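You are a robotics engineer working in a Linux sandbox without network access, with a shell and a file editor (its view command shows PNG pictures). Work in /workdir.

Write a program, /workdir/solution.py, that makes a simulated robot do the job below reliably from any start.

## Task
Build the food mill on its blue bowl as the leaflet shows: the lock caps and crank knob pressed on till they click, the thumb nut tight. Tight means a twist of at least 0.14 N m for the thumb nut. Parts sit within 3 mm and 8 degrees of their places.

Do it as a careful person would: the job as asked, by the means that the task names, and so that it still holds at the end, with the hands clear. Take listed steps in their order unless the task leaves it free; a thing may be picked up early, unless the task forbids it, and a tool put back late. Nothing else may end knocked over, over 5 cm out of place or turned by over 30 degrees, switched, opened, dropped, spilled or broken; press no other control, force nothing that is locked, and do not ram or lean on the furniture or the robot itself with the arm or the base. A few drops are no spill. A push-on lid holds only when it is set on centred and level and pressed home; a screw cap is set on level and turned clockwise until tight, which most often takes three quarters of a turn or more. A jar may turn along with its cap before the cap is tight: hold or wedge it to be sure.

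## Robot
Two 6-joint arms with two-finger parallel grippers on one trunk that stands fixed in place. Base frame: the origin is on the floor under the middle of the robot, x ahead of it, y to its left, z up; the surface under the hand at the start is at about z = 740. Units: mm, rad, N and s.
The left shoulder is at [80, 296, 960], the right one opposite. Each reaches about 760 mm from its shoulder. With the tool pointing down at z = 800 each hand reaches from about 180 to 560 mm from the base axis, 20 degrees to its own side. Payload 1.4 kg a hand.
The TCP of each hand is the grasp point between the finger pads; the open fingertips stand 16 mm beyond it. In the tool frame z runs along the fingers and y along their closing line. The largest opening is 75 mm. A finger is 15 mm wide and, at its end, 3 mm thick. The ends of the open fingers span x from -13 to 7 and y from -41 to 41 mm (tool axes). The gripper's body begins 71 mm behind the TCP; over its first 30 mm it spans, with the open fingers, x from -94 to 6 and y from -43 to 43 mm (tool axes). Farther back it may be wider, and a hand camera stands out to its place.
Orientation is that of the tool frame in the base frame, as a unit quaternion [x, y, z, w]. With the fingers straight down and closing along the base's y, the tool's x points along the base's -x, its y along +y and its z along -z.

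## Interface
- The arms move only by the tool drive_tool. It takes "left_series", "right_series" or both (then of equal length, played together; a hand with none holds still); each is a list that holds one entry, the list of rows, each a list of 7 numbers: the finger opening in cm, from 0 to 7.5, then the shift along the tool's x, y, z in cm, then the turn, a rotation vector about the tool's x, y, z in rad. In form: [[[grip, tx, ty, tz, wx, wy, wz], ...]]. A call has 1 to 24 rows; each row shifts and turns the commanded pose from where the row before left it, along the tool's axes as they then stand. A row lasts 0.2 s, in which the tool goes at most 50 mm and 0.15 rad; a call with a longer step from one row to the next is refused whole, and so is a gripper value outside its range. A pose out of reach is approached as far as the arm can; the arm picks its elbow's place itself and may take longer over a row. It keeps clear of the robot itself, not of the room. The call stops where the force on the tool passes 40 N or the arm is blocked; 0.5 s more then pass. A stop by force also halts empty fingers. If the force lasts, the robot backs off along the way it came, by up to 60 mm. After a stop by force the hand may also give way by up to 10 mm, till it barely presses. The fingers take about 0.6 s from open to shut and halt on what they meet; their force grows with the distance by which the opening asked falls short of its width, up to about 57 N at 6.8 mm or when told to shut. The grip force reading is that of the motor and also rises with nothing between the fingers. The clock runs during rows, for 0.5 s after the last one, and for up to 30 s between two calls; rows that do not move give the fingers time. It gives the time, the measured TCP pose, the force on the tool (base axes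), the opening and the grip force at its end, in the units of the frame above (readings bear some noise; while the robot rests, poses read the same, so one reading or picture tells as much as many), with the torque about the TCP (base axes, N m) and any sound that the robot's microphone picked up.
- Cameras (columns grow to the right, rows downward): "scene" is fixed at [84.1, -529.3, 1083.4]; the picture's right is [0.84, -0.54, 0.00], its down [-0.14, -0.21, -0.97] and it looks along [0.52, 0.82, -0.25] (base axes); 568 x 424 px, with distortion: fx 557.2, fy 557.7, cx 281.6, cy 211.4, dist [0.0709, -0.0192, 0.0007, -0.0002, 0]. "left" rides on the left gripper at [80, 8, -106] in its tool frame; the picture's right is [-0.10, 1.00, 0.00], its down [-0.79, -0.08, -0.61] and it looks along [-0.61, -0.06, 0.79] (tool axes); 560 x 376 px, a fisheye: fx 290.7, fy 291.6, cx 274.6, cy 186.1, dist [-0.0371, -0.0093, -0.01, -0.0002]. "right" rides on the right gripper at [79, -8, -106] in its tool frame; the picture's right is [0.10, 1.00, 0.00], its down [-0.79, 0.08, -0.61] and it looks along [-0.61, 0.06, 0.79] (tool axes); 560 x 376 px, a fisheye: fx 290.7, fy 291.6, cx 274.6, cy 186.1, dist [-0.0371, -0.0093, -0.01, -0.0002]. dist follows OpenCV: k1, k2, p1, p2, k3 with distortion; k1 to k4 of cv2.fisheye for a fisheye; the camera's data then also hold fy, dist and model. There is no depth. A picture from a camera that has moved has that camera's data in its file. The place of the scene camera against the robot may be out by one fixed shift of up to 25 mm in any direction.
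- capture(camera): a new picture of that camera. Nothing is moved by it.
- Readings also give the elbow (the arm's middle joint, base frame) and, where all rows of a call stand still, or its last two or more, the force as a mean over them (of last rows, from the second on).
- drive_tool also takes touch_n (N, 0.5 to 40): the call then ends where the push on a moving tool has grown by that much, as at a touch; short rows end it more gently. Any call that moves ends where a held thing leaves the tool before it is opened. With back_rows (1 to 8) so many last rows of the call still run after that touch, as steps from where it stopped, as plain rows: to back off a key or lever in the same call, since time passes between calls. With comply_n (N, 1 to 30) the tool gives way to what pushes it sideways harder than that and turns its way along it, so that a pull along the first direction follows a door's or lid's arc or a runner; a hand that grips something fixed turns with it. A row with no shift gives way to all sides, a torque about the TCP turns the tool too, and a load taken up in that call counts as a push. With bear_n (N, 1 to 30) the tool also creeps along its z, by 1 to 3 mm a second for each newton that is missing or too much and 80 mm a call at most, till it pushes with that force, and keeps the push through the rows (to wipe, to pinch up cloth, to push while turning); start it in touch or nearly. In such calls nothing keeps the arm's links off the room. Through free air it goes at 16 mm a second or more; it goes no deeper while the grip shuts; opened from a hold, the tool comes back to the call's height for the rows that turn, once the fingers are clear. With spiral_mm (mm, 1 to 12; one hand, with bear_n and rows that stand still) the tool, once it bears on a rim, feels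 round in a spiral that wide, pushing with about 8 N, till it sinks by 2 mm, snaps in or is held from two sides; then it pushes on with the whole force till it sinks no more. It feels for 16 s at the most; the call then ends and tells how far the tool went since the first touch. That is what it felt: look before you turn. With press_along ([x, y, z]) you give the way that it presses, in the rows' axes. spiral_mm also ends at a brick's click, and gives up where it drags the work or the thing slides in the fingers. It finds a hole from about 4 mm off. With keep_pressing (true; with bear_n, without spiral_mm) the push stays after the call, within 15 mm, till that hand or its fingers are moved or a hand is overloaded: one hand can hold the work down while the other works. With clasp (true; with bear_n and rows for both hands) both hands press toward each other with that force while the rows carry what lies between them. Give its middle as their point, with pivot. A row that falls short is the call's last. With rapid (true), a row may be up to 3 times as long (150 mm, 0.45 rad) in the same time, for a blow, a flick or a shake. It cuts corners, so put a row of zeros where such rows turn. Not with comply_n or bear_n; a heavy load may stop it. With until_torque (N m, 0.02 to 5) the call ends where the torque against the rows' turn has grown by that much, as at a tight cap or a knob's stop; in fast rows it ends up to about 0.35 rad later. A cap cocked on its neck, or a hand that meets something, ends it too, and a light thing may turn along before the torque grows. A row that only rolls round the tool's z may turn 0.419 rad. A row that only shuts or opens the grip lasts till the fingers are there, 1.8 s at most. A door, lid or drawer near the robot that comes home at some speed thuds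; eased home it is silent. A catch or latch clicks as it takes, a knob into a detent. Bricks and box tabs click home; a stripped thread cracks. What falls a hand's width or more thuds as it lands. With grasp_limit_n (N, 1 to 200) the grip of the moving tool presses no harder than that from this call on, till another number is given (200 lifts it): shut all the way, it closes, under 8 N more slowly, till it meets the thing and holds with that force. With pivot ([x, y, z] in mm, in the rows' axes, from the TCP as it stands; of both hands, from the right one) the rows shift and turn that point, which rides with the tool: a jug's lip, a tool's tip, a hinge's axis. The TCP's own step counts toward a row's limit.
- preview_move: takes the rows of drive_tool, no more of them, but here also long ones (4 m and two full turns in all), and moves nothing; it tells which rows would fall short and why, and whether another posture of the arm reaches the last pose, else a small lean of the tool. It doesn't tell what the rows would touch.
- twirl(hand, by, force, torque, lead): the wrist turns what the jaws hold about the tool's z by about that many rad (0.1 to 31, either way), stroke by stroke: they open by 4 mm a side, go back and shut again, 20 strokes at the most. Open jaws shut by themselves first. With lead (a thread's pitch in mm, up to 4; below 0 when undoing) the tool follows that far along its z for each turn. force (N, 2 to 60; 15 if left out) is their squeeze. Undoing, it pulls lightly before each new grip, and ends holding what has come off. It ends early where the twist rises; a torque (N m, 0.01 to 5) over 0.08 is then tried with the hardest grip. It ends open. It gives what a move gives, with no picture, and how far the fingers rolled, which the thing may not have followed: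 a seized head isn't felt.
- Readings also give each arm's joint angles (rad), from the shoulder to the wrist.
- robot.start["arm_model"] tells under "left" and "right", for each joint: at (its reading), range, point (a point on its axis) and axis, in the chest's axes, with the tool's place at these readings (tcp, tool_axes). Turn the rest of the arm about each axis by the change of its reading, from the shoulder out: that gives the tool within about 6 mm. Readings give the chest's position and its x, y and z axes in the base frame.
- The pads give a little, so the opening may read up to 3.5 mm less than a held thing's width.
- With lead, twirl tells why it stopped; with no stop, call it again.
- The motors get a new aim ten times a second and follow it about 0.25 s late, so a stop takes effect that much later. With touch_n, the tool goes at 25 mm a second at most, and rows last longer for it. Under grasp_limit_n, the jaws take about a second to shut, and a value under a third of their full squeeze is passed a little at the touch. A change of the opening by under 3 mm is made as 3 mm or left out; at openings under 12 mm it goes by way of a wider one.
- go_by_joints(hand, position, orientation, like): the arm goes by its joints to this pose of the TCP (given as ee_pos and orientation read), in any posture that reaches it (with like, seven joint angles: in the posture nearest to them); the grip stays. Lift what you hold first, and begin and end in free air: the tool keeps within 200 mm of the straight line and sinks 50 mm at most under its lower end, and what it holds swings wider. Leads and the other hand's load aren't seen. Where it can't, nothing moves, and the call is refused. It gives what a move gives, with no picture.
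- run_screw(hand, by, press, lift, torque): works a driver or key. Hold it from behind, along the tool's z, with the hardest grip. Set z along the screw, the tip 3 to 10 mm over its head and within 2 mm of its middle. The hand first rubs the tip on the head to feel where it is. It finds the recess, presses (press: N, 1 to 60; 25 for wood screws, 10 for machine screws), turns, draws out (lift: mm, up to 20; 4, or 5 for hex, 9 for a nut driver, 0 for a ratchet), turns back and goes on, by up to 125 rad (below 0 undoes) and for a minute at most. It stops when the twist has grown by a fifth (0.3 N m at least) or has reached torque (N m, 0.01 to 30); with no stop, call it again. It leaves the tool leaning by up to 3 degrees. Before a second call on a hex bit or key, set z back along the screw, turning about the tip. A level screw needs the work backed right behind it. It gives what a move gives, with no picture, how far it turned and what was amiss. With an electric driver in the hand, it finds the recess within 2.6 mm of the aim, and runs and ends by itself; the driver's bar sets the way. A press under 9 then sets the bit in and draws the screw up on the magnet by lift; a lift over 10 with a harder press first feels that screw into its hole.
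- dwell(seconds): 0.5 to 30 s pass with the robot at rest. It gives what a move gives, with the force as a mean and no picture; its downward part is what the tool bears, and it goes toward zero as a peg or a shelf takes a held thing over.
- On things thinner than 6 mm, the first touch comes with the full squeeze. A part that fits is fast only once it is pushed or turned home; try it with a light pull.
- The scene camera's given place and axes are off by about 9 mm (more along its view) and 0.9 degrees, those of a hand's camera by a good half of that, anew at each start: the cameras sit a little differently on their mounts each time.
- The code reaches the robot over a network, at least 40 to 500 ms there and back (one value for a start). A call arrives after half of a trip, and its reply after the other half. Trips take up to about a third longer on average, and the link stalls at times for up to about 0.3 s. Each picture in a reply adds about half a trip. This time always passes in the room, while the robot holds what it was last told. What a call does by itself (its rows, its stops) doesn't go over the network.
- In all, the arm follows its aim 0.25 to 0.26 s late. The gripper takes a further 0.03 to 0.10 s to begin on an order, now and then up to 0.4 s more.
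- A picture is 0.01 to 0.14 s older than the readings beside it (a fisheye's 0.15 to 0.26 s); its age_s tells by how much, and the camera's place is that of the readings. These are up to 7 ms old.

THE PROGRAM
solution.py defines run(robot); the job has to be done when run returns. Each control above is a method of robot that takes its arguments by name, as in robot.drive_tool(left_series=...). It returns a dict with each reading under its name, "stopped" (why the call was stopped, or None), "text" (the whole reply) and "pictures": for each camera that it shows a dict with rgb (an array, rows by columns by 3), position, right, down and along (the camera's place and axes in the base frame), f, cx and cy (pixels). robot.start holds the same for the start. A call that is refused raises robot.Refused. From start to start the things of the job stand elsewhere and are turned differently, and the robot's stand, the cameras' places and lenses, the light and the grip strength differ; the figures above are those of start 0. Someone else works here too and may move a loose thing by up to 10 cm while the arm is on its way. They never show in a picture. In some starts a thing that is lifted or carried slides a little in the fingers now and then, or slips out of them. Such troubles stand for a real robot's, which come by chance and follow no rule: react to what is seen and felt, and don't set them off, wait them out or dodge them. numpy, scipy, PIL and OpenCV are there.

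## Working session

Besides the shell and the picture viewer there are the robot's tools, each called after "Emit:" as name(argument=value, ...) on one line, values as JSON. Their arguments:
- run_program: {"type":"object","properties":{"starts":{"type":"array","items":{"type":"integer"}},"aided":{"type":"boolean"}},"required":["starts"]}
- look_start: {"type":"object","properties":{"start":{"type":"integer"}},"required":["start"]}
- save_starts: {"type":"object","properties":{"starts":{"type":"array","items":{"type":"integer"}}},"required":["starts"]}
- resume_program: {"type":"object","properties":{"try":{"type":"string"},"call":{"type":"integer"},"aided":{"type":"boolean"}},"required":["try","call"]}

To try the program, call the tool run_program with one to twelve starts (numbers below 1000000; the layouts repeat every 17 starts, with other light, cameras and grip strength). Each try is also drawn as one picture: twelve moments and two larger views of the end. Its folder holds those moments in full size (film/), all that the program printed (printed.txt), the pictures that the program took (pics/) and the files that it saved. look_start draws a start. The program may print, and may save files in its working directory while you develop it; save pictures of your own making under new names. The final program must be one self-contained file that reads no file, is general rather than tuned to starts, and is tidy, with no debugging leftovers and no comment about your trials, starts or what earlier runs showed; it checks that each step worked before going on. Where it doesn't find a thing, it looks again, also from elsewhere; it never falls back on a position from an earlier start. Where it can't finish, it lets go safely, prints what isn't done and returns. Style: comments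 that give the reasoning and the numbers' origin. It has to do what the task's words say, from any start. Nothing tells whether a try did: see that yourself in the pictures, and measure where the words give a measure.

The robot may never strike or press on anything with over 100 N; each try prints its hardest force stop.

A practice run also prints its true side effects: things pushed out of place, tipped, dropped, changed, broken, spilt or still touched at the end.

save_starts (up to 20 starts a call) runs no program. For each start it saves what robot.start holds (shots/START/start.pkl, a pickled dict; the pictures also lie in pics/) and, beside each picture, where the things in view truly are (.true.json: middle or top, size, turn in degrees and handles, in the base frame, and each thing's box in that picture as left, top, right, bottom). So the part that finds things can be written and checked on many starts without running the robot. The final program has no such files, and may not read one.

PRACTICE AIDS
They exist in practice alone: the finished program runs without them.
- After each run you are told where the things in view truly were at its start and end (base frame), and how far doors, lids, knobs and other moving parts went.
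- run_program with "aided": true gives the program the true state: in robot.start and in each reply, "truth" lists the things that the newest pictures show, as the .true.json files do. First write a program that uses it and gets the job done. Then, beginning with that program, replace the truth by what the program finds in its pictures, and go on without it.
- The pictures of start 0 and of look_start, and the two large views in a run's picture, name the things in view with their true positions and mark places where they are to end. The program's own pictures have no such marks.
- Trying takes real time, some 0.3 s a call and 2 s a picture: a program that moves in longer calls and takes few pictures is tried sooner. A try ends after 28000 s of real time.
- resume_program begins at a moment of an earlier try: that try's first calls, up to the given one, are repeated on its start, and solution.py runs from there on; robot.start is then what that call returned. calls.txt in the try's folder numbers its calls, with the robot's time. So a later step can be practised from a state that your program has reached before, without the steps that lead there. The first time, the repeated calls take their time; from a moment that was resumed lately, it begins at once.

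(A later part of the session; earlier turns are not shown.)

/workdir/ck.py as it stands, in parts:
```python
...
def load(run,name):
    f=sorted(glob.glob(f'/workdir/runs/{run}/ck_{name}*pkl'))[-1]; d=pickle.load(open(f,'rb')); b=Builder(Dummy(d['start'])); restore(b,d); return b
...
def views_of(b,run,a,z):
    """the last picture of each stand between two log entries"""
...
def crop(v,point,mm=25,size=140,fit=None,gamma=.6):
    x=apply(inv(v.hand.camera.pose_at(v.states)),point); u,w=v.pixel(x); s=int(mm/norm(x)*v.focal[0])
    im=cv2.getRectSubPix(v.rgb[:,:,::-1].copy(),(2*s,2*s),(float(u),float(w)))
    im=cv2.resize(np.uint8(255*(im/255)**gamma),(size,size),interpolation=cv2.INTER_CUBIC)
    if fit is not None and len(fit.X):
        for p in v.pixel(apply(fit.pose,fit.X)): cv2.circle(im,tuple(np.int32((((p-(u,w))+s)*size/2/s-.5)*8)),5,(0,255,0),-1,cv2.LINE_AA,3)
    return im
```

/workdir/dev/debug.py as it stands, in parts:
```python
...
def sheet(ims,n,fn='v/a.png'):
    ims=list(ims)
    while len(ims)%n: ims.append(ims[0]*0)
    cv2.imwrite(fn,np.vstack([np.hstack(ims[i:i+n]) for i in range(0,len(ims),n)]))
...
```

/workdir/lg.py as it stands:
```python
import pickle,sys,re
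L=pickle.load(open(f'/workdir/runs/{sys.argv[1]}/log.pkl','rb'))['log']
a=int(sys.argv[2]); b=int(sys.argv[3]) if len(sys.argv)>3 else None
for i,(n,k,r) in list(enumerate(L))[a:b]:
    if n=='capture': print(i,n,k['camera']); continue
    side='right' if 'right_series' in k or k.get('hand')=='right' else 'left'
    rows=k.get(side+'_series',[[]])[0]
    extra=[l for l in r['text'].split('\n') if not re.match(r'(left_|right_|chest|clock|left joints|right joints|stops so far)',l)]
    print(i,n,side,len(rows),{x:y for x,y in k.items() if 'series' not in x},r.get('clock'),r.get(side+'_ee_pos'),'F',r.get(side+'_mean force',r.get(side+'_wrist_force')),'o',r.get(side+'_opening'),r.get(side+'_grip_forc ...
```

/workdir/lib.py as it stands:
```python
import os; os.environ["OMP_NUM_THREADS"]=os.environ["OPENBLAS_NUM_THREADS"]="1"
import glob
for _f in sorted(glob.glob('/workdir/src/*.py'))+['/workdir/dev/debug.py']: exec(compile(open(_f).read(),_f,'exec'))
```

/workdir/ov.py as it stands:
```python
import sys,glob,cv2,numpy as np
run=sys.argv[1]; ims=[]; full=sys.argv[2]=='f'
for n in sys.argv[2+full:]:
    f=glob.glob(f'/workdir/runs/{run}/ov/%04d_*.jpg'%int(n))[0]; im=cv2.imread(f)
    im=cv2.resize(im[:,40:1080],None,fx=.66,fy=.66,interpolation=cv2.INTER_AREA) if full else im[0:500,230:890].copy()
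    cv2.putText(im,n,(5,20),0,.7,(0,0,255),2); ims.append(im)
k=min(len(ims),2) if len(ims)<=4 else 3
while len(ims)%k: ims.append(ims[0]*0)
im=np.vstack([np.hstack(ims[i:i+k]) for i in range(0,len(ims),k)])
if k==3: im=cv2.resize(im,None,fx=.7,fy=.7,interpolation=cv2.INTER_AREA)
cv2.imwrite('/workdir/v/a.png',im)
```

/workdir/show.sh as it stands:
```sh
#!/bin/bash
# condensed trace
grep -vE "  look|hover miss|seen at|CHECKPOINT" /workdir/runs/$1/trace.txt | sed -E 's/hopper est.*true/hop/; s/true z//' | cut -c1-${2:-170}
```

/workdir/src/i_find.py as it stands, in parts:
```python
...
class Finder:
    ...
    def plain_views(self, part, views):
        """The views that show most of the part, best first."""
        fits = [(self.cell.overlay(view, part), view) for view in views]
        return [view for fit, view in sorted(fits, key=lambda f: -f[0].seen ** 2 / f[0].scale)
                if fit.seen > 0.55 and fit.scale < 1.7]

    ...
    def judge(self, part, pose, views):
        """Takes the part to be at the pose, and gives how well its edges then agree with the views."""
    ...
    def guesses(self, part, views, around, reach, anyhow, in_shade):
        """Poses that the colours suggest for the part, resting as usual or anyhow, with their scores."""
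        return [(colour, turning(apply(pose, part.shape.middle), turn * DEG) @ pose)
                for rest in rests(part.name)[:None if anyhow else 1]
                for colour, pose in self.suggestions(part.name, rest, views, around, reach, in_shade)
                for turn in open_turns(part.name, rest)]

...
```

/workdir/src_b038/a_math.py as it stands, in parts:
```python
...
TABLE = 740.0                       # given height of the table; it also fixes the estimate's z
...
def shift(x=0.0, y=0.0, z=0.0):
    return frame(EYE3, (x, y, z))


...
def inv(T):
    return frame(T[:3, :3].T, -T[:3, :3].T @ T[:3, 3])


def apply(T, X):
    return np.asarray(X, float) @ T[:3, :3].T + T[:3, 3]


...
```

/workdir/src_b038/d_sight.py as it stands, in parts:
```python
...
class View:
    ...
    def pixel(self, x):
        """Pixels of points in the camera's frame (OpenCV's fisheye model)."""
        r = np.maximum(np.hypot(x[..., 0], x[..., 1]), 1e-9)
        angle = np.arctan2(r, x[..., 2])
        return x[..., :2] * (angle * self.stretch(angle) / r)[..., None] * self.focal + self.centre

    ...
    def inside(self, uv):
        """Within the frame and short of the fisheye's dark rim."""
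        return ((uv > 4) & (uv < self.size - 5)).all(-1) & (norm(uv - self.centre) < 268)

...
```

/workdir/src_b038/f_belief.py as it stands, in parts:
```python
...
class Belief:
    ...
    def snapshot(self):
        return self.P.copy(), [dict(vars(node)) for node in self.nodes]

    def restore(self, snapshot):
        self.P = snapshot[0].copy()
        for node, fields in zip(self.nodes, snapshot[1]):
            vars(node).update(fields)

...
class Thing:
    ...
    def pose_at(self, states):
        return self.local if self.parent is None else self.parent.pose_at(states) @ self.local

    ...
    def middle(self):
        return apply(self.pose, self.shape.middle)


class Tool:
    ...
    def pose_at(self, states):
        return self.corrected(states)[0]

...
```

Emit:
run_program(starts=[70,71,72,73,74,75,76,77,78,79,80,81], aided=true)

```text
start 70: the program ran to its end; ended at 580 s after 592 calls; force stops 0; side effects: none; picture: runs/040_start70/film.png
truly, at the start (base frame, mm): mill bowl middle [560.0, 146.0, 771.0], turned -91.0 degrees; mill hopper middle [589.0, 351.0, 786.0], turned -79.0 degrees; sieve disc middle [653.0, -117.0, 754.0], turned -83.0 degrees; mill rotor middle [598.0, 11.0, 790.0], turned -51.0 degrees; rotor spring middle [368.0, 372.0, 750.0], turned -2.0 degrees; spring collar middle [459.0, 418.0, 745.0], turned -98.0 degrees; mill bridge middle [492.0, -75.0, 745.0], turned -120.0 degrees; mill crank middle [473.0, 244.0, 753.0], turned 38.0 degrees; lock cap middle [326.0, -90.0, 748.0], turned -162.0 degrees; lock cap middle [584.0, -70.0, 748.0], turned -166.0 degrees; thumb nut middle [526.0, -172.0, 751.0], turned -27.0 degrees; crank knob middle [404.0, 297.0, 751.0], turned 10.0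 degrees; red tin lid middle [359.0, -271.0, 746.0], turned -91.0 degrees; annatto tin middle [444.0, -272.0, 764.0], turned -91.0 degrees; orange tin lid middle [358.0, -351.0, 746.0], turned -91.0 degrees; thyme tin middle [443.0, -352.0, 764.0], turned -91.0 degrees
truly, at the end (base frame, mm): mill bowl middle [560.0, 146.0, 771.0], turned -91.0 degrees; mill hopper middle [589.0, 351.0, 786.0], turned -79.0 degrees; sieve disc middle [653.0, -117.0, 754.0], turned -83.0 degrees; mill rotor middle [598.0, 11.0, 790.0], turned -51.0 degrees; rotor spring middle [368.0, 372.0, 750.0], turned -2.0 degrees; spring collar middle [459.0, 418.0, 745.0], turned -98.0 degrees; mill bridge middle [492.0, -75.0, 745.0], turned -120.0 degrees; mill crank middle [473.0, 244.0, 753.0], turned 38.0 degrees; lock cap middle [326.0, -90.0, 748.0], turned -162.0 degrees; lock cap middle [584.0, -70.0, 748.0], turned -166.0 degrees; thumb nut middle [526.0, -172.0, 751.0], turned -27.0 degrees; crank knob middle [404.0, 297.0, 751.0], turned 10.0 degrees; green tin lid middle [356.0, -431.0, 746.0], turned -91.0 degrees; orange tin lid middle [358.0, -351.0, 746.0], turned -91.0 degrees; chili tin middle [441.0, -432.0, 764.0], turned -91.0 degrees; thyme tin middle [443.0, -352.0, 764.0], turned -91.0 degrees
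Setback: the cap is nowhere to be seen.
Setback: the cap is nowhere to be seen.
Setback: the cap is nowhere to be seen.
Setback: the cap is nowhere to be seen.
Not put on: hopper, disc, rotor, spring, collar, bridge, cap, cap, crank, nut, knob.

start 71: the program ran to its end; ended at 1630 s after 1483 calls; force stops 0; side effects: none; picture: runs/040_start71/film.png
truly, at the start (base frame, mm): mill bowl middle [527.0, 228.0, 771.0], turned 48.0 degrees; mill hopper middle [629.0, 386.0, 786.0], turned -13.0 degrees; sieve disc middle [715.0, -166.0, 754.0], turned -44.0 degrees; mill rotor middle [639.0, -33.0, 790.0], turned -86.0 degrees; rotor spring middle [440.0, 148.0, 750.0], turned 22.0 degrees; spring collar middle [395.0, 298.0, 745.0], turned -112.0 degrees; mill bridge middle [444.0, -101.0, 745.0], turned 52.0 degrees; mill crank middle [435.0, 378.0, 753.0], turned 120.0 degrees; lock cap middle [442.0, -175.0, 748.0], turned -172.0 degrees; lock cap middle [425.0, 200.0, 748.0], turned -131.0 degrees; thumb nut middle [456.0, 59.0, 751.0], turned -114.0 degrees; crank knob middle [536.0, -6.0, 751.0], turned -46.0 degrees; green tin lid middle [427.0, -431.0, 746.0], turned -91.0 degrees; orange tin lid middle [428.0, -351.0, 746.0], turned -91.0 degrees; red tin lid middle [430.0, -271.0, 746.0], turned -91.0 degrees; chili tin middle [512.0, -432.0, 764.0], turned -91.0 degrees
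truly, at the end (base frame, mm): mill bowl middle [529.0, 226.0, 771.0], turned 49.0 degrees; mill hopper middle [529.0, 224.0, 830.0], turned -26.0 degrees; sieve disc middle [530.0, 224.0, 801.0], turned 5.0 degrees; mill rotor middle [529.0, 223.0, 840.0], turned -81.0 degrees; rotor spring middle [529.0, 223.0, 834.0], turned 33.0 degrees; spring collar middle [529.0, 223.0, 849.0], turned 169.0 degrees; mill bridge middle [529.0, 224.0, 860.0], turned 154.0 degrees; mill crank middle [525.0, 246.0, 881.0], turned 99.0 degrees; lock cap middle [463.0, 256.0, 873.0], turned -138.0 degrees; lock cap middle [595.0, 193.0, 873.0], turned -130.0 degrees; thumb nut middle [529.0, 223.0, 890.0], turned -127.0 degrees; crank knob middle [521.0, 271.0, 890.0], turned 177.0 degrees; green tin lid middle [427.0, -431.0, 746.0], turned -91.0 degrees; orange tin lid middle [428.0, -351.0, 746.0], turned -91.0 degrees; red tin lid middle [430.0, -271.0, 746.0], turned -91.0 degrees; chili tin middle [512.0, -432.0, 764.0], turned -91.0 degrees
Setback: the nut is not where it was seen.
The food mill is built.

start 72: the program ran to its end; ended at 847 s after 867 calls; force stops 0; side effects: none; picture: runs/040_start72/film.png
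truly, at the start (base frame, mm): mill bowl middle [561.0, 209.0, 771.0], turned -68.0 degrees; mill hopper middle [624.0, 386.0, 786.0], turned -79.0 degrees; sieve disc middle [636.0, -104.0, 754.0], turned 42.0 degrees; mill rotor middle [495.0, -54.0, 790.0], turned -135.0 degrees; rotor spring middle [502.0, 317.0, 750.0], turned 2.0 degrees; spring collar middle [494.0, 79.0, 745.0], turned -9.0 degrees; mill bridge middle [404.0, -101.0, 745.0], turned 138.0 degrees; mill crank middle [410.0, 323.0, 753.0], turned -44.0 degrees; lock cap middle [415.0, 51.0, 748.0], turned -160.0 degrees; lock cap middle [558.0, -2.0, 748.0], turned -54.0 degrees; thumb nut middle [465.0, 137.0, 751.0], turned -6.0 degrees; crank knob middle [512.0, 28.0, 751.0], turned 144.0 degrees; red tin lid middle [394.0, -235.0, 746.0], turned -91.0 degrees; annatto tin middle [479.0, -237.0, 764.0], turned -91.0 degrees; orange tin lid middle [393.0, -315.0, 746.0], turned -91.0 degrees; thyme tin middle [478.0, -317.0, 764.0], turned -91.0 degrees
truly, at the end (base frame, mm): mill bowl middle [561.0, 208.0, 771.0], turned -67.0 degrees; mill hopper middle [561.0, 207.0, 830.0], turned -24.0 degrees; sieve disc middle [561.0, 207.0, 801.0], turned 93.0 degrees; mill rotor middle [562.0, 207.0, 840.0], turned -100.0 degrees; rotor spring middle [562.0, 206.0, 834.0], turned -9.0 degrees; spring collar middle [562.0, 207.0, 849.0], turned 9.0 degrees; mill bridge middle [562.0, 207.0, 860.0], turned 156.0 degrees; mill crank middle [580.0, 191.0, 880.0], turned -39.0 degrees; lock cap middle [495.0, 238.0, 873.0], turned -141.0 degrees; lock cap middle [628.0, 177.0, 873.0], turned -36.0 degrees; thumb nut middle [462.0, 139.0, 751.0], turned -3.0 degrees; crank knob middle [512.0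, 28.0, 751.0], turned 144.0 degrees; green tin lid middle [392.0, -395.0, 746.0], turned -91.0 degrees; orange tin lid middle [393.0, -315.0, 746.0], turned -91.0 degrees; chili tin middle [477.0, -397.0, 764.0], turned -91.0 degrees; thyme tin middle [478.0, -317.0, 764.0], turned -91.0 degrees
Setback: the left arm was stopped: stopped in row 4 (left hand): the held thing left the tool; the commanded pose is now the measured one.
Setback: the mill can't be made out.
Setback: the mill can't be made out.
Setback: the mill can't be made out.
Not put on: nut, knob.

start 73: the program ran to its end; ended at 1827 s after 1492 calls; force stops 0; side effects: none; picture: runs/040_start73/film.png
truly, at the start (base frame, mm): mill bowl middle [539.0, 165.0, 771.0], turned -91.0 degrees; mill hopper middle [480.0, 399.0, 786.0], turned -154.0 degrees; sieve disc middle [656.0, -142.0, 754.0], turned 159.0 degrees; mill rotor middle [609.0, 1.0, 790.0], turned -47.0 degrees; rotor spring middle [398.0, 203.0, 750.0], turned 82.0 degrees; spring collar middle [324.0, 353.0, 745.0], turned 41.0 degrees; mill bridge middle [451.0, -49.0, 745.0], turned -106.0 degrees; mill crank middle [350.0, 283.0, 753.0], turned 42.0 degrees; lock cap middle [364.0, 111.0, 748.0], turned -169.0 degrees; lock cap middle [348.0, -31.0, 748.0], turned -107.0 degrees; thumb nut middle [357.0, -118.0, 751.0], turned -101.0 degrees; crank knob middle [334.0, 78.0, 751.0], turned 106.0 degrees; red tin lid middle [359.0, -271.0, 746.0], turned -91.0 degrees; annatto tin middle [444.0, -272.0, 764.0], turned -91.0 degrees; orange tin lid middle [358.0, -351.0, 746.0], turned -91.0 degrees; thyme tin middle [443.0, -352.0, 764.0], turned -91.0 degrees
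truly, at the end (base frame, mm): mill bowl middle [540.0, 164.0, 771.0], turned -92.0 degrees; mill hopper middle [540.0, 164.0, 830.0], turned 162.0 degrees; sieve disc middle [541.0, 164.0, 801.0], turned -147.0 degrees; mill rotor middle [541.0, 165.0, 840.0], turned 159.0 degrees; rotor spring middle [540.0, 165.0, 834.0], turned -68.0 degrees; mill bridge middle [540.0, 164.0, 860.0], turned -18.0 degrees; mill crank middle [523.0, 150.0, 881.0], turned -141.0 degrees; lock cap middle [609.0, 142.0, 873.0], turned 157.0 degrees; lock cap middle [470.0, 187.0, 873.0], turned -78.0 degrees; thumb nut middle [541.0, 165.0, 890.0], turned 140.0 degrees; crank knob middle [503.0, 135.0, 890.0], turned 156.0 degrees; green tin lid middle [356.0, -431.0, 746.0], turned -91.0 degrees; orange tin lid middle [358.0, -351.0, 746.0], turned -91.0 degrees; chili tin middle [441.0, -432.0, 764.0], turned -91.0 degrees; thyme tin middle [443.0, -352.0, 764.0], turned -91.0 degrees; red tin lid middle [359.0, -271.0, 746.0], turned -91.0 degrees
Setback: the rotor can't be made out in the fingers.
While clearing the left hand: the rotor can't be made out in the fingers.
While clearing the left hand: the rotor can't be made out in the fingers.
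The food mill is built.

start 74: the program ran to its end; ended at 1560 s after 1363 calls; force stops 0; side effects: none; picture: runs/040_start74/film.png
truly, at the start (base frame, mm): mill bowl middle [533.0, 149.0, 771.0], turned -98.0 degrees; mill hopper middle [609.0, 393.0, 786.0], turned 26.0 degrees; sieve disc middle [615.0, -153.0, 754.0], turned 49.0 degrees; mill rotor middle [632.0, -22.0, 790.0], turned -49.0 degrees; rotor spring middle [451.0, 306.0, 750.0], turned 145.0 degrees; spring collar middle [372.0, 106.0, 745.0], turned -70.0 degrees; mill bridge middle [461.0, -33.0, 745.0], turned -93.0 degrees; mill crank middle [381.0, 242.0, 753.0], turned 179.0 degrees; lock cap middle [486.0, -138.0, 748.0], turned 135.0 degrees; lock cap middle [516.0, -162.0, 748.0], turned -57.0 degrees; thumb nut middle [490.0, -200.0, 751.0], turned -153.0 degrees; crank knob middle [372.0, 38.0, 751.0], turned -60.0 degrees; green tin lid middle [356.0, -431.0, 746.0], turned -91.0 degrees; orange tin lid middle [358.0, -351.0, 746.0], turned -91.0 degrees; chili tin middle [441.0, -432.0, 764.0], turned -91.0 degrees; spacer tube middle [353.0, -651.0, 765.0], turned -91.0 degrees
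truly, at the end (base frame, mm): mill bowl middle [535.0, 149.0, 771.0], turned -100.0 degrees; mill hopper middle [534.0, 150.0, 830.0], turned -11.0 degrees; sieve disc middle [535.0, 150.0, 801.0], turned 98.0 degrees; mill rotor middle [536.0, 149.0, 840.0], turned -128.0 degrees; rotor spring middle [535.0, 149.0, 834.0], turned 52.0 degrees; mill bridge middle [535.0, 150.0, 860.0], turned 169.0 degrees; mill crank middle [527.0, 172.0, 881.0], turned 111.0 degrees; lock cap middle [462.0, 164.0, 873.0], turned 153.0 degrees; lock cap middle [606.0, 136.0, 873.0], turned -40.0 degrees; thumb nut middle [535.0, 149.0, 890.0], turned 166.0 degrees; crank knob middle [518.0, 195.0, 890.0], turned 172.0 degrees; green tin lid middle [356.0, -431.0, 746.0], turned -91.0 degrees; orange tin lid middle [358.0, -351.0, 746.0], turned -91.0 degrees; chili tin middle [441.0, -432.0, 764.0], turned -91.0 degrees; thyme tin middle [443.0, -352.0, 764.0], turned -91.0 degrees; red tin lid middle [359.0, -271.0, 746.0], turned -91.0 degrees
The food mill is built.

start 75: the program ran to its end; ended at 1525 s after 1364 calls; force stops 0; side effects: none; picture: runs/040_start75/film.png
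truly, at the start (base frame, mm): mill bowl middle [488.0, 225.0, 771.0], turned -104.0 degrees; mill hopper middle [547.0, 453.0, 786.0], turned 45.0 degrees; sieve disc middle [574.0, -87.0, 754.0], turned 67.0 degrees; mill rotor middle [528.0, 81.0, 790.0], turned -51.0 degrees; rotor spring middle [313.0, 345.0, 750.0], turned -172.0 degrees; spring collar middle [399.0, 399.0, 745.0], turned -108.0 degrees; mill bridge middle [410.0, 3.0, 745.0], turned -101.0 degrees; mill crank middle [420.0, 349.0, 753.0], turned 55.0 degrees; lock cap middle [477.0, -100.0, 748.0], turned 41.0 degrees; lock cap middle [262.0, 109.0, 748.0], turned 75.0 degrees; thumb nut middle [345.0, 111.0, 751.0], turned 18.0 degrees; crank knob middle [390.0, 483.0, 751.0], turned -162.0 degrees; chili tin middle [371.0, -361.0, 764.0], turned -91.0 degrees; green tin lid middle [286.0, -360.0, 746.0], turned -91.0 degrees; thyme tin middle [372.0, -281.0, 764.0], turned -91.0 degrees; orange tin lid middle [287.0, -280.0, 746.0], turned -91.0 degrees
truly, at the end (base frame, mm): mill bowl middle [488.0, 227.0, 771.0], turned -105.0 degrees; mill hopper middle [488.0, 228.0, 830.0], turned 1.0 degrees; sieve disc middle [489.0, 229.0, 801.0], turned 120.0 degrees; mill rotor middle [489.0, 229.0, 840.0], turned 160.0 degrees; mill bridge middle [488.0, 228.0, 860.0], turned 1.0 degrees; mill crank middle [469.0, 215.0, 881.0], turned -145.0 degrees; lock cap middle [561.0, 229.0, 873.0], turned 71.0 degrees; lock cap middle [415.0, 227.0, 873.0], turned 122.0 degrees; thumb nut middle [489.0, 229.0, 890.0], turned -115.0 degrees; crank knob middle [449.0, 201.0, 890.0], turned 156.0 degrees; chili tin middle [371.0, -361.0, 764.0], turned -91.0 degrees; green tin lid middle [286.0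, -360.0, 746.0], turned -91.0 degrees; thyme tin middle [372.0, -281.0, 764.0], turned -91.0 degrees; orange tin lid middle [287.0, -280.0, 746.0], turned -91.0 degrees; spacer tube middle [282.0, -580.0, 765.0], turned -91.0 degrees; basil tin middle [367.0, -581.0, 766.0], turned -91.0 degrees
The food mill is built.

start 76: the program ran to its end; ended at 1779 s after 1726 calls; force stops 0; side effects: none; picture: runs/040_start76/film.png
truly, at the start (base frame, mm): mill bowl middle [514.0, 116.0, 771.0], turned -92.0 degrees; mill hopper middle [561.0, 349.0, 786.0], turned -138.0 degrees; sieve disc middle [570.0, -169.0, 754.0], turned 142.0 degrees; mill rotor middle [564.0, -33.0, 790.0], turned -40.0 degrees; rotor spring middle [423.0, -223.0, 750.0], turned 115.0 degrees; spring collar middle [301.0, -192.0, 745.0], turned 59.0 degrees; mill bridge middle [399.0, -77.0, 745.0], turned 37.0 degrees; mill crank middle [345.0, 335.0, 753.0], turned -126.0 degrees; lock cap middle [474.0, 242.0, 748.0], turned -11.0 degrees; lock cap middle [305.0, 142.0, 748.0], turned -88.0 degrees; thumb nut middle [343.0, 16.0, 751.0], turned 59.0 degrees; crank knob middle [387.0, 216.0, 751.0], turned -70.0 degrees; green tin lid middle [321.0, -466.0, 746.0], turned -91.0 degrees; orange tin lid middle [322.0, -386.0, 746.0], turned -91.0 degrees; chili tin middle [406.0, -467.0, 764.0], turned -91.0 degrees; thyme tin middle [407.0, -387.0, 764.0], turned -91.0 degrees
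truly, at the end (base frame, mm): mill bowl middle [516.0, 117.0, 771.0], turned -95.0 degrees; mill hopper middle [517.0, 117.0, 830.0], turned 168.0 degrees; sieve disc middle [518.0, 117.0, 801.0], turned -154.0 degrees; mill rotor middle [518.0, 117.0, 840.0], turned -81.0 degrees; rotor spring middle [518.0, 117.0, 834.0], turned 109.0 degrees; mill bridge middle [517.0, 117.0, 860.0], turned -12.0 degrees; mill crank middle [514.0, 140.0, 881.0], turned 98.0 degrees; lock cap middle [445.0, 132.0, 873.0], turned -39.0 degrees; lock cap middle [588.0, 102.0, 873.0], turned -68.0 degrees; thumb nut middle [518.0, 117.0, 890.0], turned -98.0 degrees; crank knob middle [511.0, 165.0, 890.0], turned 160.0 degrees; orange tin lid middle [322.0, -386.0, 746.0], turned -91.0 degrees; green tin lid middle [321.0, -466.0, 746.0], turned -91.0 degrees; thyme tin middle [407.0, -387.0, 764.0], turned -91.0 degrees; chili tin middle [406.0, -467.0, 764.0], turned -91.0 degrees; red tin lid middle [324.0, -306.0, 746.0], turned -91.0 degrees
Setback: the left arm was stopped: stopped in row 6 (left hand): the held thing left the tool; the commanded pose is now the measured one.
The food mill is built.

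start 77: the program ran to its end; ended at 1631 s after 1323 calls; force stops 0; side effects: none; picture: runs/040_start77/film.png
truly, at the start (base frame, mm): mill bowl middle [490.0, 76.0, 771.0], turned -91.0 degrees; mill hopper middle [518.0, 280.0, 786.0], turned -79.0 degrees; sieve disc middle [587.0, -210.0, 754.0], turned 17.0 degrees; mill rotor middle [350.0, -18.0, 790.0], turned 109.0 degrees; rotor spring middle [518.0, -112.0, 750.0], turned 147.0 degrees; spring collar middle [265.0, 171.0, 745.0], turned 112.0 degrees; mill bridge middle [334.0, -214.0, 745.0], turned 8.0 degrees; mill crank middle [355.0, 346.0, 753.0], turned -139.0 degrees; lock cap middle [338.0, 244.0, 748.0], turned 1.0 degrees; lock cap middle [394.0, -130.0, 748.0], turned -56.0 degrees; thumb nut middle [239.0, -22.0, 751.0], turned 36.0 degrees; crank knob middle [296.0, 93.0, 751.0], turned -89.0 degrees; annatto tin middle [373.0, -343.0, 764.0], turned -91.0 degrees; red tin lid middle [288.0, -341.0, 746.0], turned -91.0 degrees; thyme tin middle [372.0, -423.0, 764.0], turned -91.0 degrees; orange tin lid middle [287.0, -421.0, 746.0], turned -91.0 degrees
truly, at the end (base frame, mm): mill bowl middle [488.0, 75.0, 771.0], turned -91.0 degrees; mill hopper middle [489.0, 74.0, 830.0], turned -46.0 degrees; sieve disc middle [488.0, 74.0, 801.0], turned 56.0 degrees; mill rotor middle [488.0, 74.0, 840.0], turned 74.0 degrees; rotor spring middle [488.0, 74.0, 834.0], turned 104.0 degrees; spring collar middle [488.0, 74.0, 849.0], turned 83.0 degrees; mill bridge middle [489.0, 74.0, 860.0], turned -46.0 degrees; mill crank middle [495.0, 96.0, 881.0], turned 72.0 degrees; lock cap middle [439.0, 127.0, 873.0], turned -16.0 degrees; lock cap middle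 [540.0, 22.0, 873.0], turned -26.0 degrees; thumb nut middle [488.0, 74.0, 890.0], turned 28.0 degrees; crank knob middle [502.0, 120.0, 890.0], turned 164.0 degrees; thyme tin middle [372.0, -423.0, 764.0], turned -91.0 degrees; orange tin lid middle [287.0, -421.0, 746.0], turned -91.0 degrees; annatto tin middle [373.0, -343.0, 764.0], turned -91.0 degrees; red tin lid middle [288.0, -341.0, 746.0], turned -91.0 degrees
The food mill is built.

start 78: the program ran to its end; ended at 1450 s after 1304 calls; force stops 0; side effects: none; picture: runs/040_start78/film.png
truly, at the start (base frame, mm): mill bowl middle [464.0, 70.0, 771.0], turned -103.0 degrees; mill hopper middle [518.0, 302.0, 786.0], turned -120.0 degrees; sieve disc middle [607.0, -200.0, 754.0], turned -70.0 degrees; mill rotor middle [528.0, -111.0, 790.0], turned -60.0 degrees; rotor spring middle [421.0, -125.0, 750.0], turned -20.0 degrees; spring collar middle [285.0, 304.0, 745.0], turned 160.0 degrees; mill bridge middle [356.0, -190.0, 745.0], turned -28.0 degrees; mill crank middle [343.0, 289.0, 753.0], turned -139.0 degrees; lock cap middle [302.0, 202.0, 748.0], turned 140.0 degrees; lock cap middle [308.0, 29.0, 748.0], turned 40.0 degrees; thumb nut middle [267.0, 1.0, 751.0], turned -179.0 degrees; crank knob middle [358.0, 225.0, 751.0], turned 55.0 degrees; annatto tin middle [373.0, -343.0, 764.0], turned -91.0 degrees; red tin lid middle [288.0, -341.0, 746.0], turned -91.0 degrees; thyme tin middle [372.0, -423.0, 764.0], turned -91.0 degrees; orange tin lid middle [287.0, -421.0, 746.0], turned -91.0 degrees
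truly, at the end (base frame, mm): mill bowl middle [464.0, 70.0, 771.0], turned -104.0 degrees; mill hopper middle [465.0, 71.0, 830.0], turned 157.0 degrees; sieve disc middle [466.0, 70.0, 801.0], turned -42.0 degrees; mill rotor middle [466.0, 71.0, 840.0], turned -95.0 degrees; mill bridge middle [465.0, 71.0, 860.0], turned -23.0 degrees; mill crank middle [448.0, 85.0, 881.0], turned 141.0 degrees; lock cap middle [532.0, 42.0, 873.0], turned 147.0 degrees; lock cap middle [398.0, 99.0, 873.0], turned 46.0 degrees; thumb nut middle [466.0, 71.0, 890.0], turned -174.0 degrees; crank knob middle [429.0, 101.0, 890.0], turned 155.0 degrees; thyme tin middle [372.0, -423.0, 764.0], turned -91.0 degrees; orange tin lid middle [287.0, -421.0, 746.0], turned -91.0 degrees; annatto tin middle [373.0, -343.0, 764.0], turned -91.0 degrees; red tin lid middle [288.0, -341.0, 746.0], turned -91.0 degrees; chili tin middle [371.0, -503.0, 764.0], turned -91.0 degrees; green tin lid middle [286.0, -501.0, 746.0], turned -91.0 degrees
The food mill is built.

start 79: the program ran to its end; ended at 1605 s after 1474 calls; force stops 0; side effects: none; picture: runs/040_start79/film.png
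truly, at the start (base frame, mm): mill bowl middle [538.0, 150.0, 771.0], turned -89.0 degrees; mill hopper middle [586.0, 352.0, 786.0], turned -72.0 degrees; sieve disc middle [640.0, -144.0, 754.0], turned -39.0 degrees; mill rotor middle [603.0, 0.0, 790.0], turned -54.0 degrees; rotor spring middle [453.0, 257.0, 750.0], turned -30.0 degrees; spring collar middle [327.0, 281.0, 745.0], turned -25.0 degrees; mill bridge middle [474.0, -70.0, 745.0], turned 26.0 degrees; mill crank middle [415.0, 304.0, 753.0], turned 59.0 degrees; lock cap middle [389.0, 241.0, 748.0], turned -160.0 degrees; lock cap middle [322.0, 121.0, 748.0], turned -25.0 degrees; thumb nut middle [397.0, 115.0, 751.0], turned 94.0 degrees; crank knob middle [337.0, 66.0, 751.0], turned -65.0 degrees; red tin lid middle [359.0, -271.0, 746.0], turned -91.0 degrees; annatto tin middle [444.0, -272.0, 764.0], turned -91.0 degrees; orange tin lid middle [358.0, -351.0, 746.0], turned -91.0 degrees; thyme tin middle [443.0, -352.0, 764.0], turned -91.0 degrees
truly, at the end (base frame, mm): mill bowl middle [538.0, 150.0, 771.0], turned -90.0 degrees; mill hopper middle [537.0, 150.0, 830.0], turned -44.0 degrees; sieve disc middle [538.0, 149.0, 801.0], turned -1.0 degrees; mill rotor middle [537.0, 150.0, 840.0], turned -139.0 degrees; rotor spring middle [537.0, 149.0, 834.0], turned -109.0 degrees; spring collar middle [537.0, 150.0, 849.0], turned -133.0 degrees; mill bridge middle [538.0, 150.0, 860.0], turned -44.0 degrees; mill crank middle [520.0, 134.0, 881.0], turned -138.0 degrees; lock cap middle [589.0, 99.0, 873.0], turned -161.0 degrees; lock cap middle [485.0, 201.0, 873.0], turned -7.0 degrees; thumb nut middle [537.0, 150.0, 890.0], turned 37.0 degrees; crank knob middle [502.0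, 117.0, 890.0], turned -177.0 degrees; green tin lid middle [356.0, -431.0, 746.0], turned -91.0 degrees; orange tin lid middle [358.0, -351.0, 746.0], turned -91.0 degrees; chili tin middle [441.0, -432.0, 764.0], turned -91.0 degrees; thyme tin middle [443.0, -352.0, 764.0], turned -91.0 degrees
The food mill is built.

start 80: the program ran to its end; ended at 2161 s after 1557 calls; force stops 0; side effects: none; picture: runs/040_start80/film.png
truly, at the start (base frame, mm): mill bowl middle [560.0, 146.0, 771.0], turned -91.0 degrees; mill hopper middle [549.0, 383.0, 786.0], turned -131.0 degrees; sieve disc middle [656.0, -167.0, 754.0], turned -37.0 degrees; mill rotor middle [376.0, 51.0, 790.0], turned 71.0 degrees; rotor spring middle [466.0, 242.0, 750.0], turned 162.0 degrees; spring collar middle [435.0, 287.0, 745.0], turned -84.0 degrees; mill bridge middle [513.0, -104.0, 745.0], turned -141.0 degrees; mill crank middle [346.0, 402.0, 753.0], turned -108.0 degrees; lock cap middle [412.0, 214.0, 748.0], turned -113.0 degrees; lock cap middle [588.0, 1.0, 748.0], turned -108.0 degrees; thumb nut middle [522.0, 18.0, 751.0], turned 35.0 degrees; crank knob middle [346.0, 324.0, 751.0], turned -122.0 degrees; red tin lid middle [359.0, -271.0, 746.0], turned -91.0 degrees; annatto tin middle [444.0, -272.0, 764.0], turned -91.0 degrees; orange tin lid middle [358.0, -351.0, 746.0], turned -91.0 degrees; thyme tin middle [443.0, -352.0, 764.0], turned -91.0 degrees
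truly, at the end (base frame, mm): mill bowl middle [562.0, 149.0, 771.0], turned -92.0 degrees; mill hopper middle [562.0, 150.0, 830.0], turned 178.0 degrees; sieve disc middle [563.0, 151.0, 801.0], turned 26.0 degrees; mill rotor middle [563.0, 151.0, 840.0], turned 158.0 degrees; mill bridge middle [563.0, 150.0, 860.0], turned -2.0 degrees; mill crank middle [545.0, 136.0, 881.0], turned -143.0 degrees; lock cap middle [635.0, 147.0, 873.0], turned -116.0 degrees; lock cap middle [489.0, 152.0, 873.0], turned -98.0 degrees; thumb nut middle [563.0, 151.0, 890.0], turned 124.0 degrees; crank knob middle [525.0, 121.0, 890.0], turned 166.0 degrees; green tin lid middle [356.0, -431.0, 746.0], turned -91.0 degrees; orange tin lid middle [358.0, -351.0, 746.0], turned -91.0 degrees; chili tin middle [441.0, -432.0, 764.0], turned -91.0 degrees; thyme tin middle [443.0, -352.0, 764.0], turned -91.0 degrees; red tin lid middle [359.0, -271.0, 746.0], turned -91.0 degrees; annatto tin middle [444.0, -272.0, 764.0], turned -91.0 degrees
Setback: a pose is out of the left arm's reach.
The food mill is built.

start 81: the program ran to its end; ended at 1808 s after 1441 calls; force stops 0; side effects: none; picture: runs/040_start81/film.png
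truly, at the start (base frame, mm): mill bowl middle [552.0, 141.0, 771.0], turned -104.0 degrees; mill hopper middle [590.0, 355.0, 786.0], turned -76.0 degrees; sieve disc middle [639.0, -139.0, 754.0], turned 37.0 degrees; mill rotor middle [593.0, -14.0, 790.0], turned -54.0 degrees; rotor spring middle [351.0, -168.0, 750.0], turned 94.0 degrees; spring collar middle [332.0, 415.0, 745.0], turned 42.0 degrees; mill bridge middle [478.0, -90.0, 745.0], turned -169.0 degrees; mill crank middle [403.0, 421.0, 753.0], turned 160.0 degrees; lock cap middle [366.0, 293.0, 748.0], turned 57.0 degrees; lock cap middle [386.0, 73.0, 748.0], turned 105.0 degrees; thumb nut middle [404.0, 211.0, 751.0], turned 48.0 degrees; crank knob middle [349.0, 107.0, 751.0], turned 68.0 degrees; red tin lid middle [359.0, -271.0, 746.0], turned -91.0 degrees; annatto tin middle [444.0, -272.0, 764.0], turned -91.0 degrees; orange tin lid middle [358.0, -351.0, 746.0], turned -91.0 degrees; thyme tin middle [443.0, -352.0, 764.0], turned -91.0 degrees
truly, at the end (base frame, mm): mill bowl middle [554.0, 141.0, 771.0], turned -105.0 degrees; mill hopper middle [553.0, 142.0, 830.0], turned -32.0 degrees; sieve disc middle [554.0, 142.0, 801.0], turned 59.0 degrees; mill rotor middle [555.0, 142.0, 840.0], turned 45.0 degrees; rotor spring middle [555.0, 141.0, 834.0], turned -134.0 degrees; spring collar middle [554.0, 141.0, 849.0], turned 106.0 degrees; mill bridge middle [554.0, 142.0, 860.0], turned 148.0 degrees; mill crank middle [537.0, 126.0, 881.0], turned -139.0 degrees; lock cap middle [615.0, 103.0, 873.0], turned 42.0 degrees; lock cap middle [491.0, 181.0, 873.0], turned 120.0 degrees; thumb nut middle [555.0, 142.0, 890.0], turned 144.0 degrees; crank knob middle [518.0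, 110.0, 890.0], turned 160.0 degrees; green tin lid middle [356.0, -431.0, 746.0], turned -91.0 degrees; orange tin lid middle [358.0, -351.0, 746.0], turned -91.0 degrees; chili tin middle [441.0, -432.0, 764.0], turned -91.0 degrees; thyme tin middle [443.0, -352.0, 764.0], turned -91.0 degrees
The food mill is built.
```

```bash
cd /workdir; ./show.sh 040_start70 150 | head -24; echo; ./show.sh 040_start72 170 | sed -n '/== nut/,$p' | head -30; grep -A12 "SETBACK the left arm" runs/040_start72/trace.txt | cut -c1-150 | tail -9
```

```text
[36] SEARCH cap
[57]  find False cap est [0.  0.  8.2] y0 t0.0 z0.0 true [326 -90 748] y-162 t0 z740
[74]  find False cap est [0.  0.  8.2] y0 t0.0 z0.0 true [326 -90 748] y-162 t0 z740
[74] SETBACK the cap is nowhere to be seen
[74] WITHDRAW left None False
[78] WITHDRAW right None False
[103]  find False cap est [0.  0.  8.2] y0 t0.0 z0.0 true [326 -90 748] y-162 t0 z740
[103]  find False cap est [0.  0.  8.2] y0 t0.0 z0.0 true [326 -90 748] y-162 t0 z740
[108]  find False cap est [0.  0.  8.2] y0 t0.0 z0.0 true [326 -90 748] y-162 t0 z740
[108]  find False cap est [0.  0.  8.2] y0 t0.0 z0.0 true [326 -90 748] y-162 t0 z740
[118]  find False cap est [0.  0.  8.2] y0 t0.0 z0.0 true [326 -90 748] y-162 t0 z740
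[118]  find False cap est [0.  0.  8.2] y0 t0.0 z0.0 true [326 -90 748] y-162 t0 z740
[118] SEARCH cap
[138]  find False cap est [0.  0.  8.2] y0 t0.0 z0.0 true [326 -90 748] y-162 t0 z740
[154]  find False cap est [0.  0.  8.2] y0 t0.0 z0.0 true [326 -90 748] y-162 t0 z740
[154] SETBACK the cap is nowhere to be seen
[154] WITHDRAW left None False
[158] WITHDRAW right None False
[184]  find False cap est [0.  0.  8.2] y0 t0.0 z0.0 true [326 -90 748] y-162 t0 z740
[184]  find False cap est [0.  0.  8.2] y0 t0.0 z0.0 true [326 -90 748] y-162 t0 z740
[189]  find False cap est [0.  0.  8.2] y0 t0.0 z0.0 true [326 -90 748] y-162 t0 z740
[189]  find False cap est [0.  0.  8.2] y0 t0.0 z0.0 true [326 -90 748] y-162 t0 z740
[200]  find False cap est [0.  0.  8.2] y0 t0.0 z0.0 true [326 -90 748] y-162 t0 z740
[200]  find False cap est [0.  0.  8.2] y0 t0.0 z0.0 true [326 -90 748] y-162 t0 z740

[575] == nut
[578]  pick left pitch 28 nut est [466.3 133.8 750.6] y2 t0.1 z739.8 true [465 137 751] y-6 t0 z740
[587]   !! ['stopped in row 4 (left hand): the held thing left the tool; the commanded pose is now the measured one']
[587] SETBACK the left arm was stopped: stopped in row 4 (left hand): the held thing left the tool; the commanded pose is now the measured one
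[587] WITHDRAW left nut False
[591] WITHDRAW right None False
[595] == nut
[603] SETBACK the mill can't be made out
[603] WITHDRAW left None False
[607] WITHDRAW right None False
[611] == nut
[618] SETBACK the mill can't be made out
[618] WITHDRAW left None False
[622] WITHDRAW right None False
[626] == nut
[633] SETBACK the mill can't be made out
[633] WITHDRAW left None False
[637] WITHDRAW right None False
[595] CHECKPOINT 10_595 call 796 cpu 57 clock [780.5]
[599]   look l bow:0.89 hop:0.82 bri:0.78
[601]   look l bow:0.89 hop:0.82 bri:0.76
[603]   look l bow:0.84 hop:0.86 bri:0.76
[603] SETBACK the mill can't be made out
[603] WITHDRAW left None False
[607] WITHDRAW right None False
[611] == nut
[611] CHECKPOINT 10_611 call 819 cpu 59 clock [802.7]
```

```bash
cd /workdir && grep -B14 -A26 -m1 "SETBACK the rotor" runs/040_start73/trace.txt | cut -c1-150; echo; grep -B8 -A12 -m1 "SETBACK the nut" runs/040_start71/trace.txt | cut -c1-150; echo;  grep -B10 -A6 -m1 "SETBACK a pose" runs/040_start80/trace.txt | cut -c1-150
```

```text
[174]   hover miss [0.3 0.2 0.1] F [-1.    0.12  0.16]
[179]  lower disc -> 1.1 at [-0.6  0.9 -0.3] F [-2.38  0.62  4.97]
[183]   look l bow:0.00! rot:0.90 hop:0.85 dis:0.85
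[185]   look r bow:0.85 rot:0.87 cra:0.84 hop:0.88 dis:0.00!
[185]  left disc est [538.5 166.2 801. ] y59 t0.8 z786.8 true [538 167 801] y-139 t0 z787 | hopper est [539.  165.4 830.1] y-16 t0.1 z784.0 true [538 
[185] == rotor
[185] CHECKPOINT 3_185 call 245 cpu 26 clock [276.9]
[189]   look l bri:0.94 rot:0.87
[189]  pick left pitch 45 rotor est [608.7  -0.7 789.4] y132 t0.3 z739.9 true [609   1 790] y-47 t0 z740
[191]   look l rot:0.85
[194]   look l rot:0.81
[204]   look l rot:0.28!
[204]  picked left open 7.5 slid [ 1.8  1.  -0.8  0.1 -0.3 -0. ]
[207]   look l bow:0.00! hop:0.89 dis:0.00! rot:0.37!
[207] SETBACK the rotor can't be made out in the fingers
[207] WITHDRAW left rotor False
[211]   look l rot:0.37!
[211] SETBACK the rotor can't be made out in the fingers
[211] WITHDRAW left rotor False
[216]   look l rot:0.38!
[216] SETBACK the rotor can't be made out in the fingers
[216] WITHDRAW left rotor True
[223]   hover miss [ 1.   0.4 24.5] F [ 3.36 -1.84  4.48]
[225]  lower rotor -> 30.9 at [ 0.2 -0.3 29.4] F [ 2.57 -1.11  9.33]
[228] WITHDRAW right None False
[232] == rotor
[232] CHECKPOINT 3_232 call 311 cpu 29 clock [356.0]
[235]   look l bow:0.68! hop:0.79
[238]   look l bow:0.83 hop:0.79 bri:0.98
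[238]  mill hopper est [538.8 165.3 830.1] y-16 t0.1 z784.0 true [538 166 830] y165 t0 z784
[238] SEARCH rotor
[245]  find True rotor est [612.   -1.  789.5] y132 t0.1 z740.0 true [611   0 790] y-47 t0 z740
[246]  pick left pitch 45 rotor est [612.   -1.  789.5] y132 t0.1 z740.0 true [611   0 790] y-47 t0 z740
[248]   look l rot:0.87
[251]   look l rot:0.86
[260]   look l rot:0.79
[260]  picked left open 10.0 slid [ 0.  -0.5  3.4 -0.6  0.4 -0. ]
[263]   look l bow:0.00! hop:0.84 dis:1.00! rot:0.75
[265]   look r bow:0.94 hop:0.84 cra:0.90 dis:0.00! rot:0.68
[268]   look l bow:0.00! hop:0.88 dis:0.00! rot:0.77
[269]   look r bow:0.92 hop:0.85 cra:0.91 dis:0.00! rot:0.88

[664]   look l bow:0.00! hop:0.88 bri:0.88 rot:0.63 cra:0.81
[666]   look r bow:0.00! hop:0.96 bri:0.91 rot:0.75 cra:0.93
[666]  left crank est [515.3 239.2 879.4] y123 t8.6 z870.0 true [517 246 879] y123 t9 z861 | hopper est [526.9 219.6 830.4] y155 t0.1 z784.3 true [529
[666] == nut
[666] CHECKPOINT 10_666 call 873 cpu 57 clock [858.8]
[671]   look l bow:0.75 hop:0.96 kno:0.90 nut:0.83
[671]  pick left pitch 22 nut est [453.6  52.7 750.6] y0 t0.1 z739.8 true [456  59 751] y-114 t0 z740
[673]   look l nut:0.11!
[673] SETBACK the nut is not where it was seen
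[673] WITHDRAW left None False
[677] WITHDRAW right None False
[681] == nut
[681] CHECKPOINT 10_681 call 897 cpu 58 clock [884.9]
[685]   look l bow:0.67! hop:0.82 bri:0.86
[687]   look l bow:0.88 hop:0.83 bri:0.85
[687]  mill hopper est [526.9 219.5 830.4] y155 t0.1 z784.3 true [529 226 830] y-25 t0 z784
[690]   look l bow:0.75! hop:0.75 bri:0.80
[692]   look l bow:0.56! hop:0.82 bri:0.82
[692]  crank askew 1.0 (true 0) crank 123/123 rotor 122/-57 sd 0.4 nut-rot -58
[692] SEARCH nut
[702]  find True nut est [399.5  68.9 750.8] y1 t0.0 z740.0 true [403  74 751] y-115 t0 z740

[576]   look r bow:1.00! bri:0.95 hop:0.72 cap:0.93
[576]  left cap est [489.7 147.7 873.6] y12 t0.5 z865.4 true [488 149 873] y-99 t0 z865 | hopper est [562.4 143.9 830.4] y-3 t0.1 z784.3 true [561 146
[576] == crank
[576] CHECKPOINT 9_576 call 746 cpu 51 clock [951.9]
[579]   look l kno:0.85 cra:0.83
[579]  pick left pitch 22 crank est [347.1 402.2 752.9] y-109 t0.1 z739.9 true [346 402 753] y-108 t0 z740
[582]   look l cra:0.81
[585]   look l cra:0.79
[596]   look l cra:0.89
[596]  picked left open 19.4 slid [ 0.7  0.3  0.4 -1.3  2.7 -5.2]
[596] SETBACK a pose is out of the left arm's reach
[596] WITHDRAW left crank False
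[601]   look l cra:0.39!
[603]   hover miss [ 0.1  0.  -1.1] F [-0.3  -0.51  0.13]
[605]  lower crank -> 2.3 at [-0.3 -0.5  0.6] F [-0.3  -0.17  5.66]
[608] WITHDRAW right None False
[612] == crank
```

```bash
cd /workdir && python ov.py 040_start73 194 204 207 211 && cp v/a.png v/b.png; python lg.py 040_start73 195 208 | cut -c1-140; cat > t81.py <<'EOF'
# why is a part missed in the survey: run name x y a z
from ck import *
run,name=sys.argv[1:3]; xy=np.array(sys.argv[3:5],float); b=load(run,'end'); F=b.finder
V=views_of(b,run,int(sys.argv[5]),int(sys.argv[6])); print(len(V),[(p.name,p.middle.round()) for p in b.cell.parts if p.name==name])
p=[q for q in b.cell.parts if q.name==name and not q.known][0]
before=b.belief.snapshot()
for sh in (False,True):
    for col,pose in F.guesses(p,V,xy,40,False,sh)+[(0,shift(*xy,TABLE))]:
        m=F.judge(p,pose,V); print(sh,pose[:3,3].round(),'col %.2f m %.2f'%(col,m),len(F.plain_views(p,V))); b.belief.restore(before)
ims=[]
for v in V:
    x=apply(inv(v.hand.camera.pose_at(v.states)),(*xy,748))
    if v.inside(v.pixel(x)): ims.append(crop(v,np.array([*xy,748]),70,200))
sheet(ims[:12],6)
EOF
python t81.py 040_start70 cap 584 -70 0 36
```

```text
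195 drive_tool left 3 {} 298.7 [606.1, -2.2, 809.7] F [-3.6, 2.77, 0.45] o 34.9 0.0 
196 drive_tool left 3 {} 300.1 [609.9, -4.0, 811.8] F [-4.38, 2.88, 0.94] o 34.9 0.1 
197 drive_tool left 3 {} 301.4 [607.2, -2.8, 808.7] F [1.81, -0.43, 0.32] o 34.9 0.2 
198 drive_tool left 3 {} 302.8 [608.3, -3.3, 810.4] F [-2.0, 1.06, -0.45] o 34.9 0.0 
199 drive_tool left 1 {'grasp_limit_n': 200} 304.0 [609.4, -3.9, 812.1] F [-2.91, 2.18, -0.22] o 10.0 50.2 
200 drive_tool left 1 {} 305.0 [609.4, -4.0, 812.1] F [-2.73, 1.91, 0.09] o 10.0 50.0 
201 drive_tool left 4 {} 306.6 [610.6, -4.2, 843.0] F [0.44, -0.13, -1.77] o 7.5 49.7 
202 capture left
203 capture left
204 drive_tool left 18 {} 313.9 [534.8, 167.8, 940.1] F [-1.06, -0.04, -0.2] o 7.5 50.0 
205 capture left
206 capture left
207 drive_tool left 2 {} 316.0 [534.5, 168.9, 939.1] F [-0.7, 0.0, -1.1] o 7.5 49.8 
14 [('cap', array([584., -71., 748.])), ('cap', array([0., 0., 8.]))]
False [584. -70. 740.] col 0.00 m 0.86 7
True [584. -70. 740.] col 0.00 m 0.86 7
```

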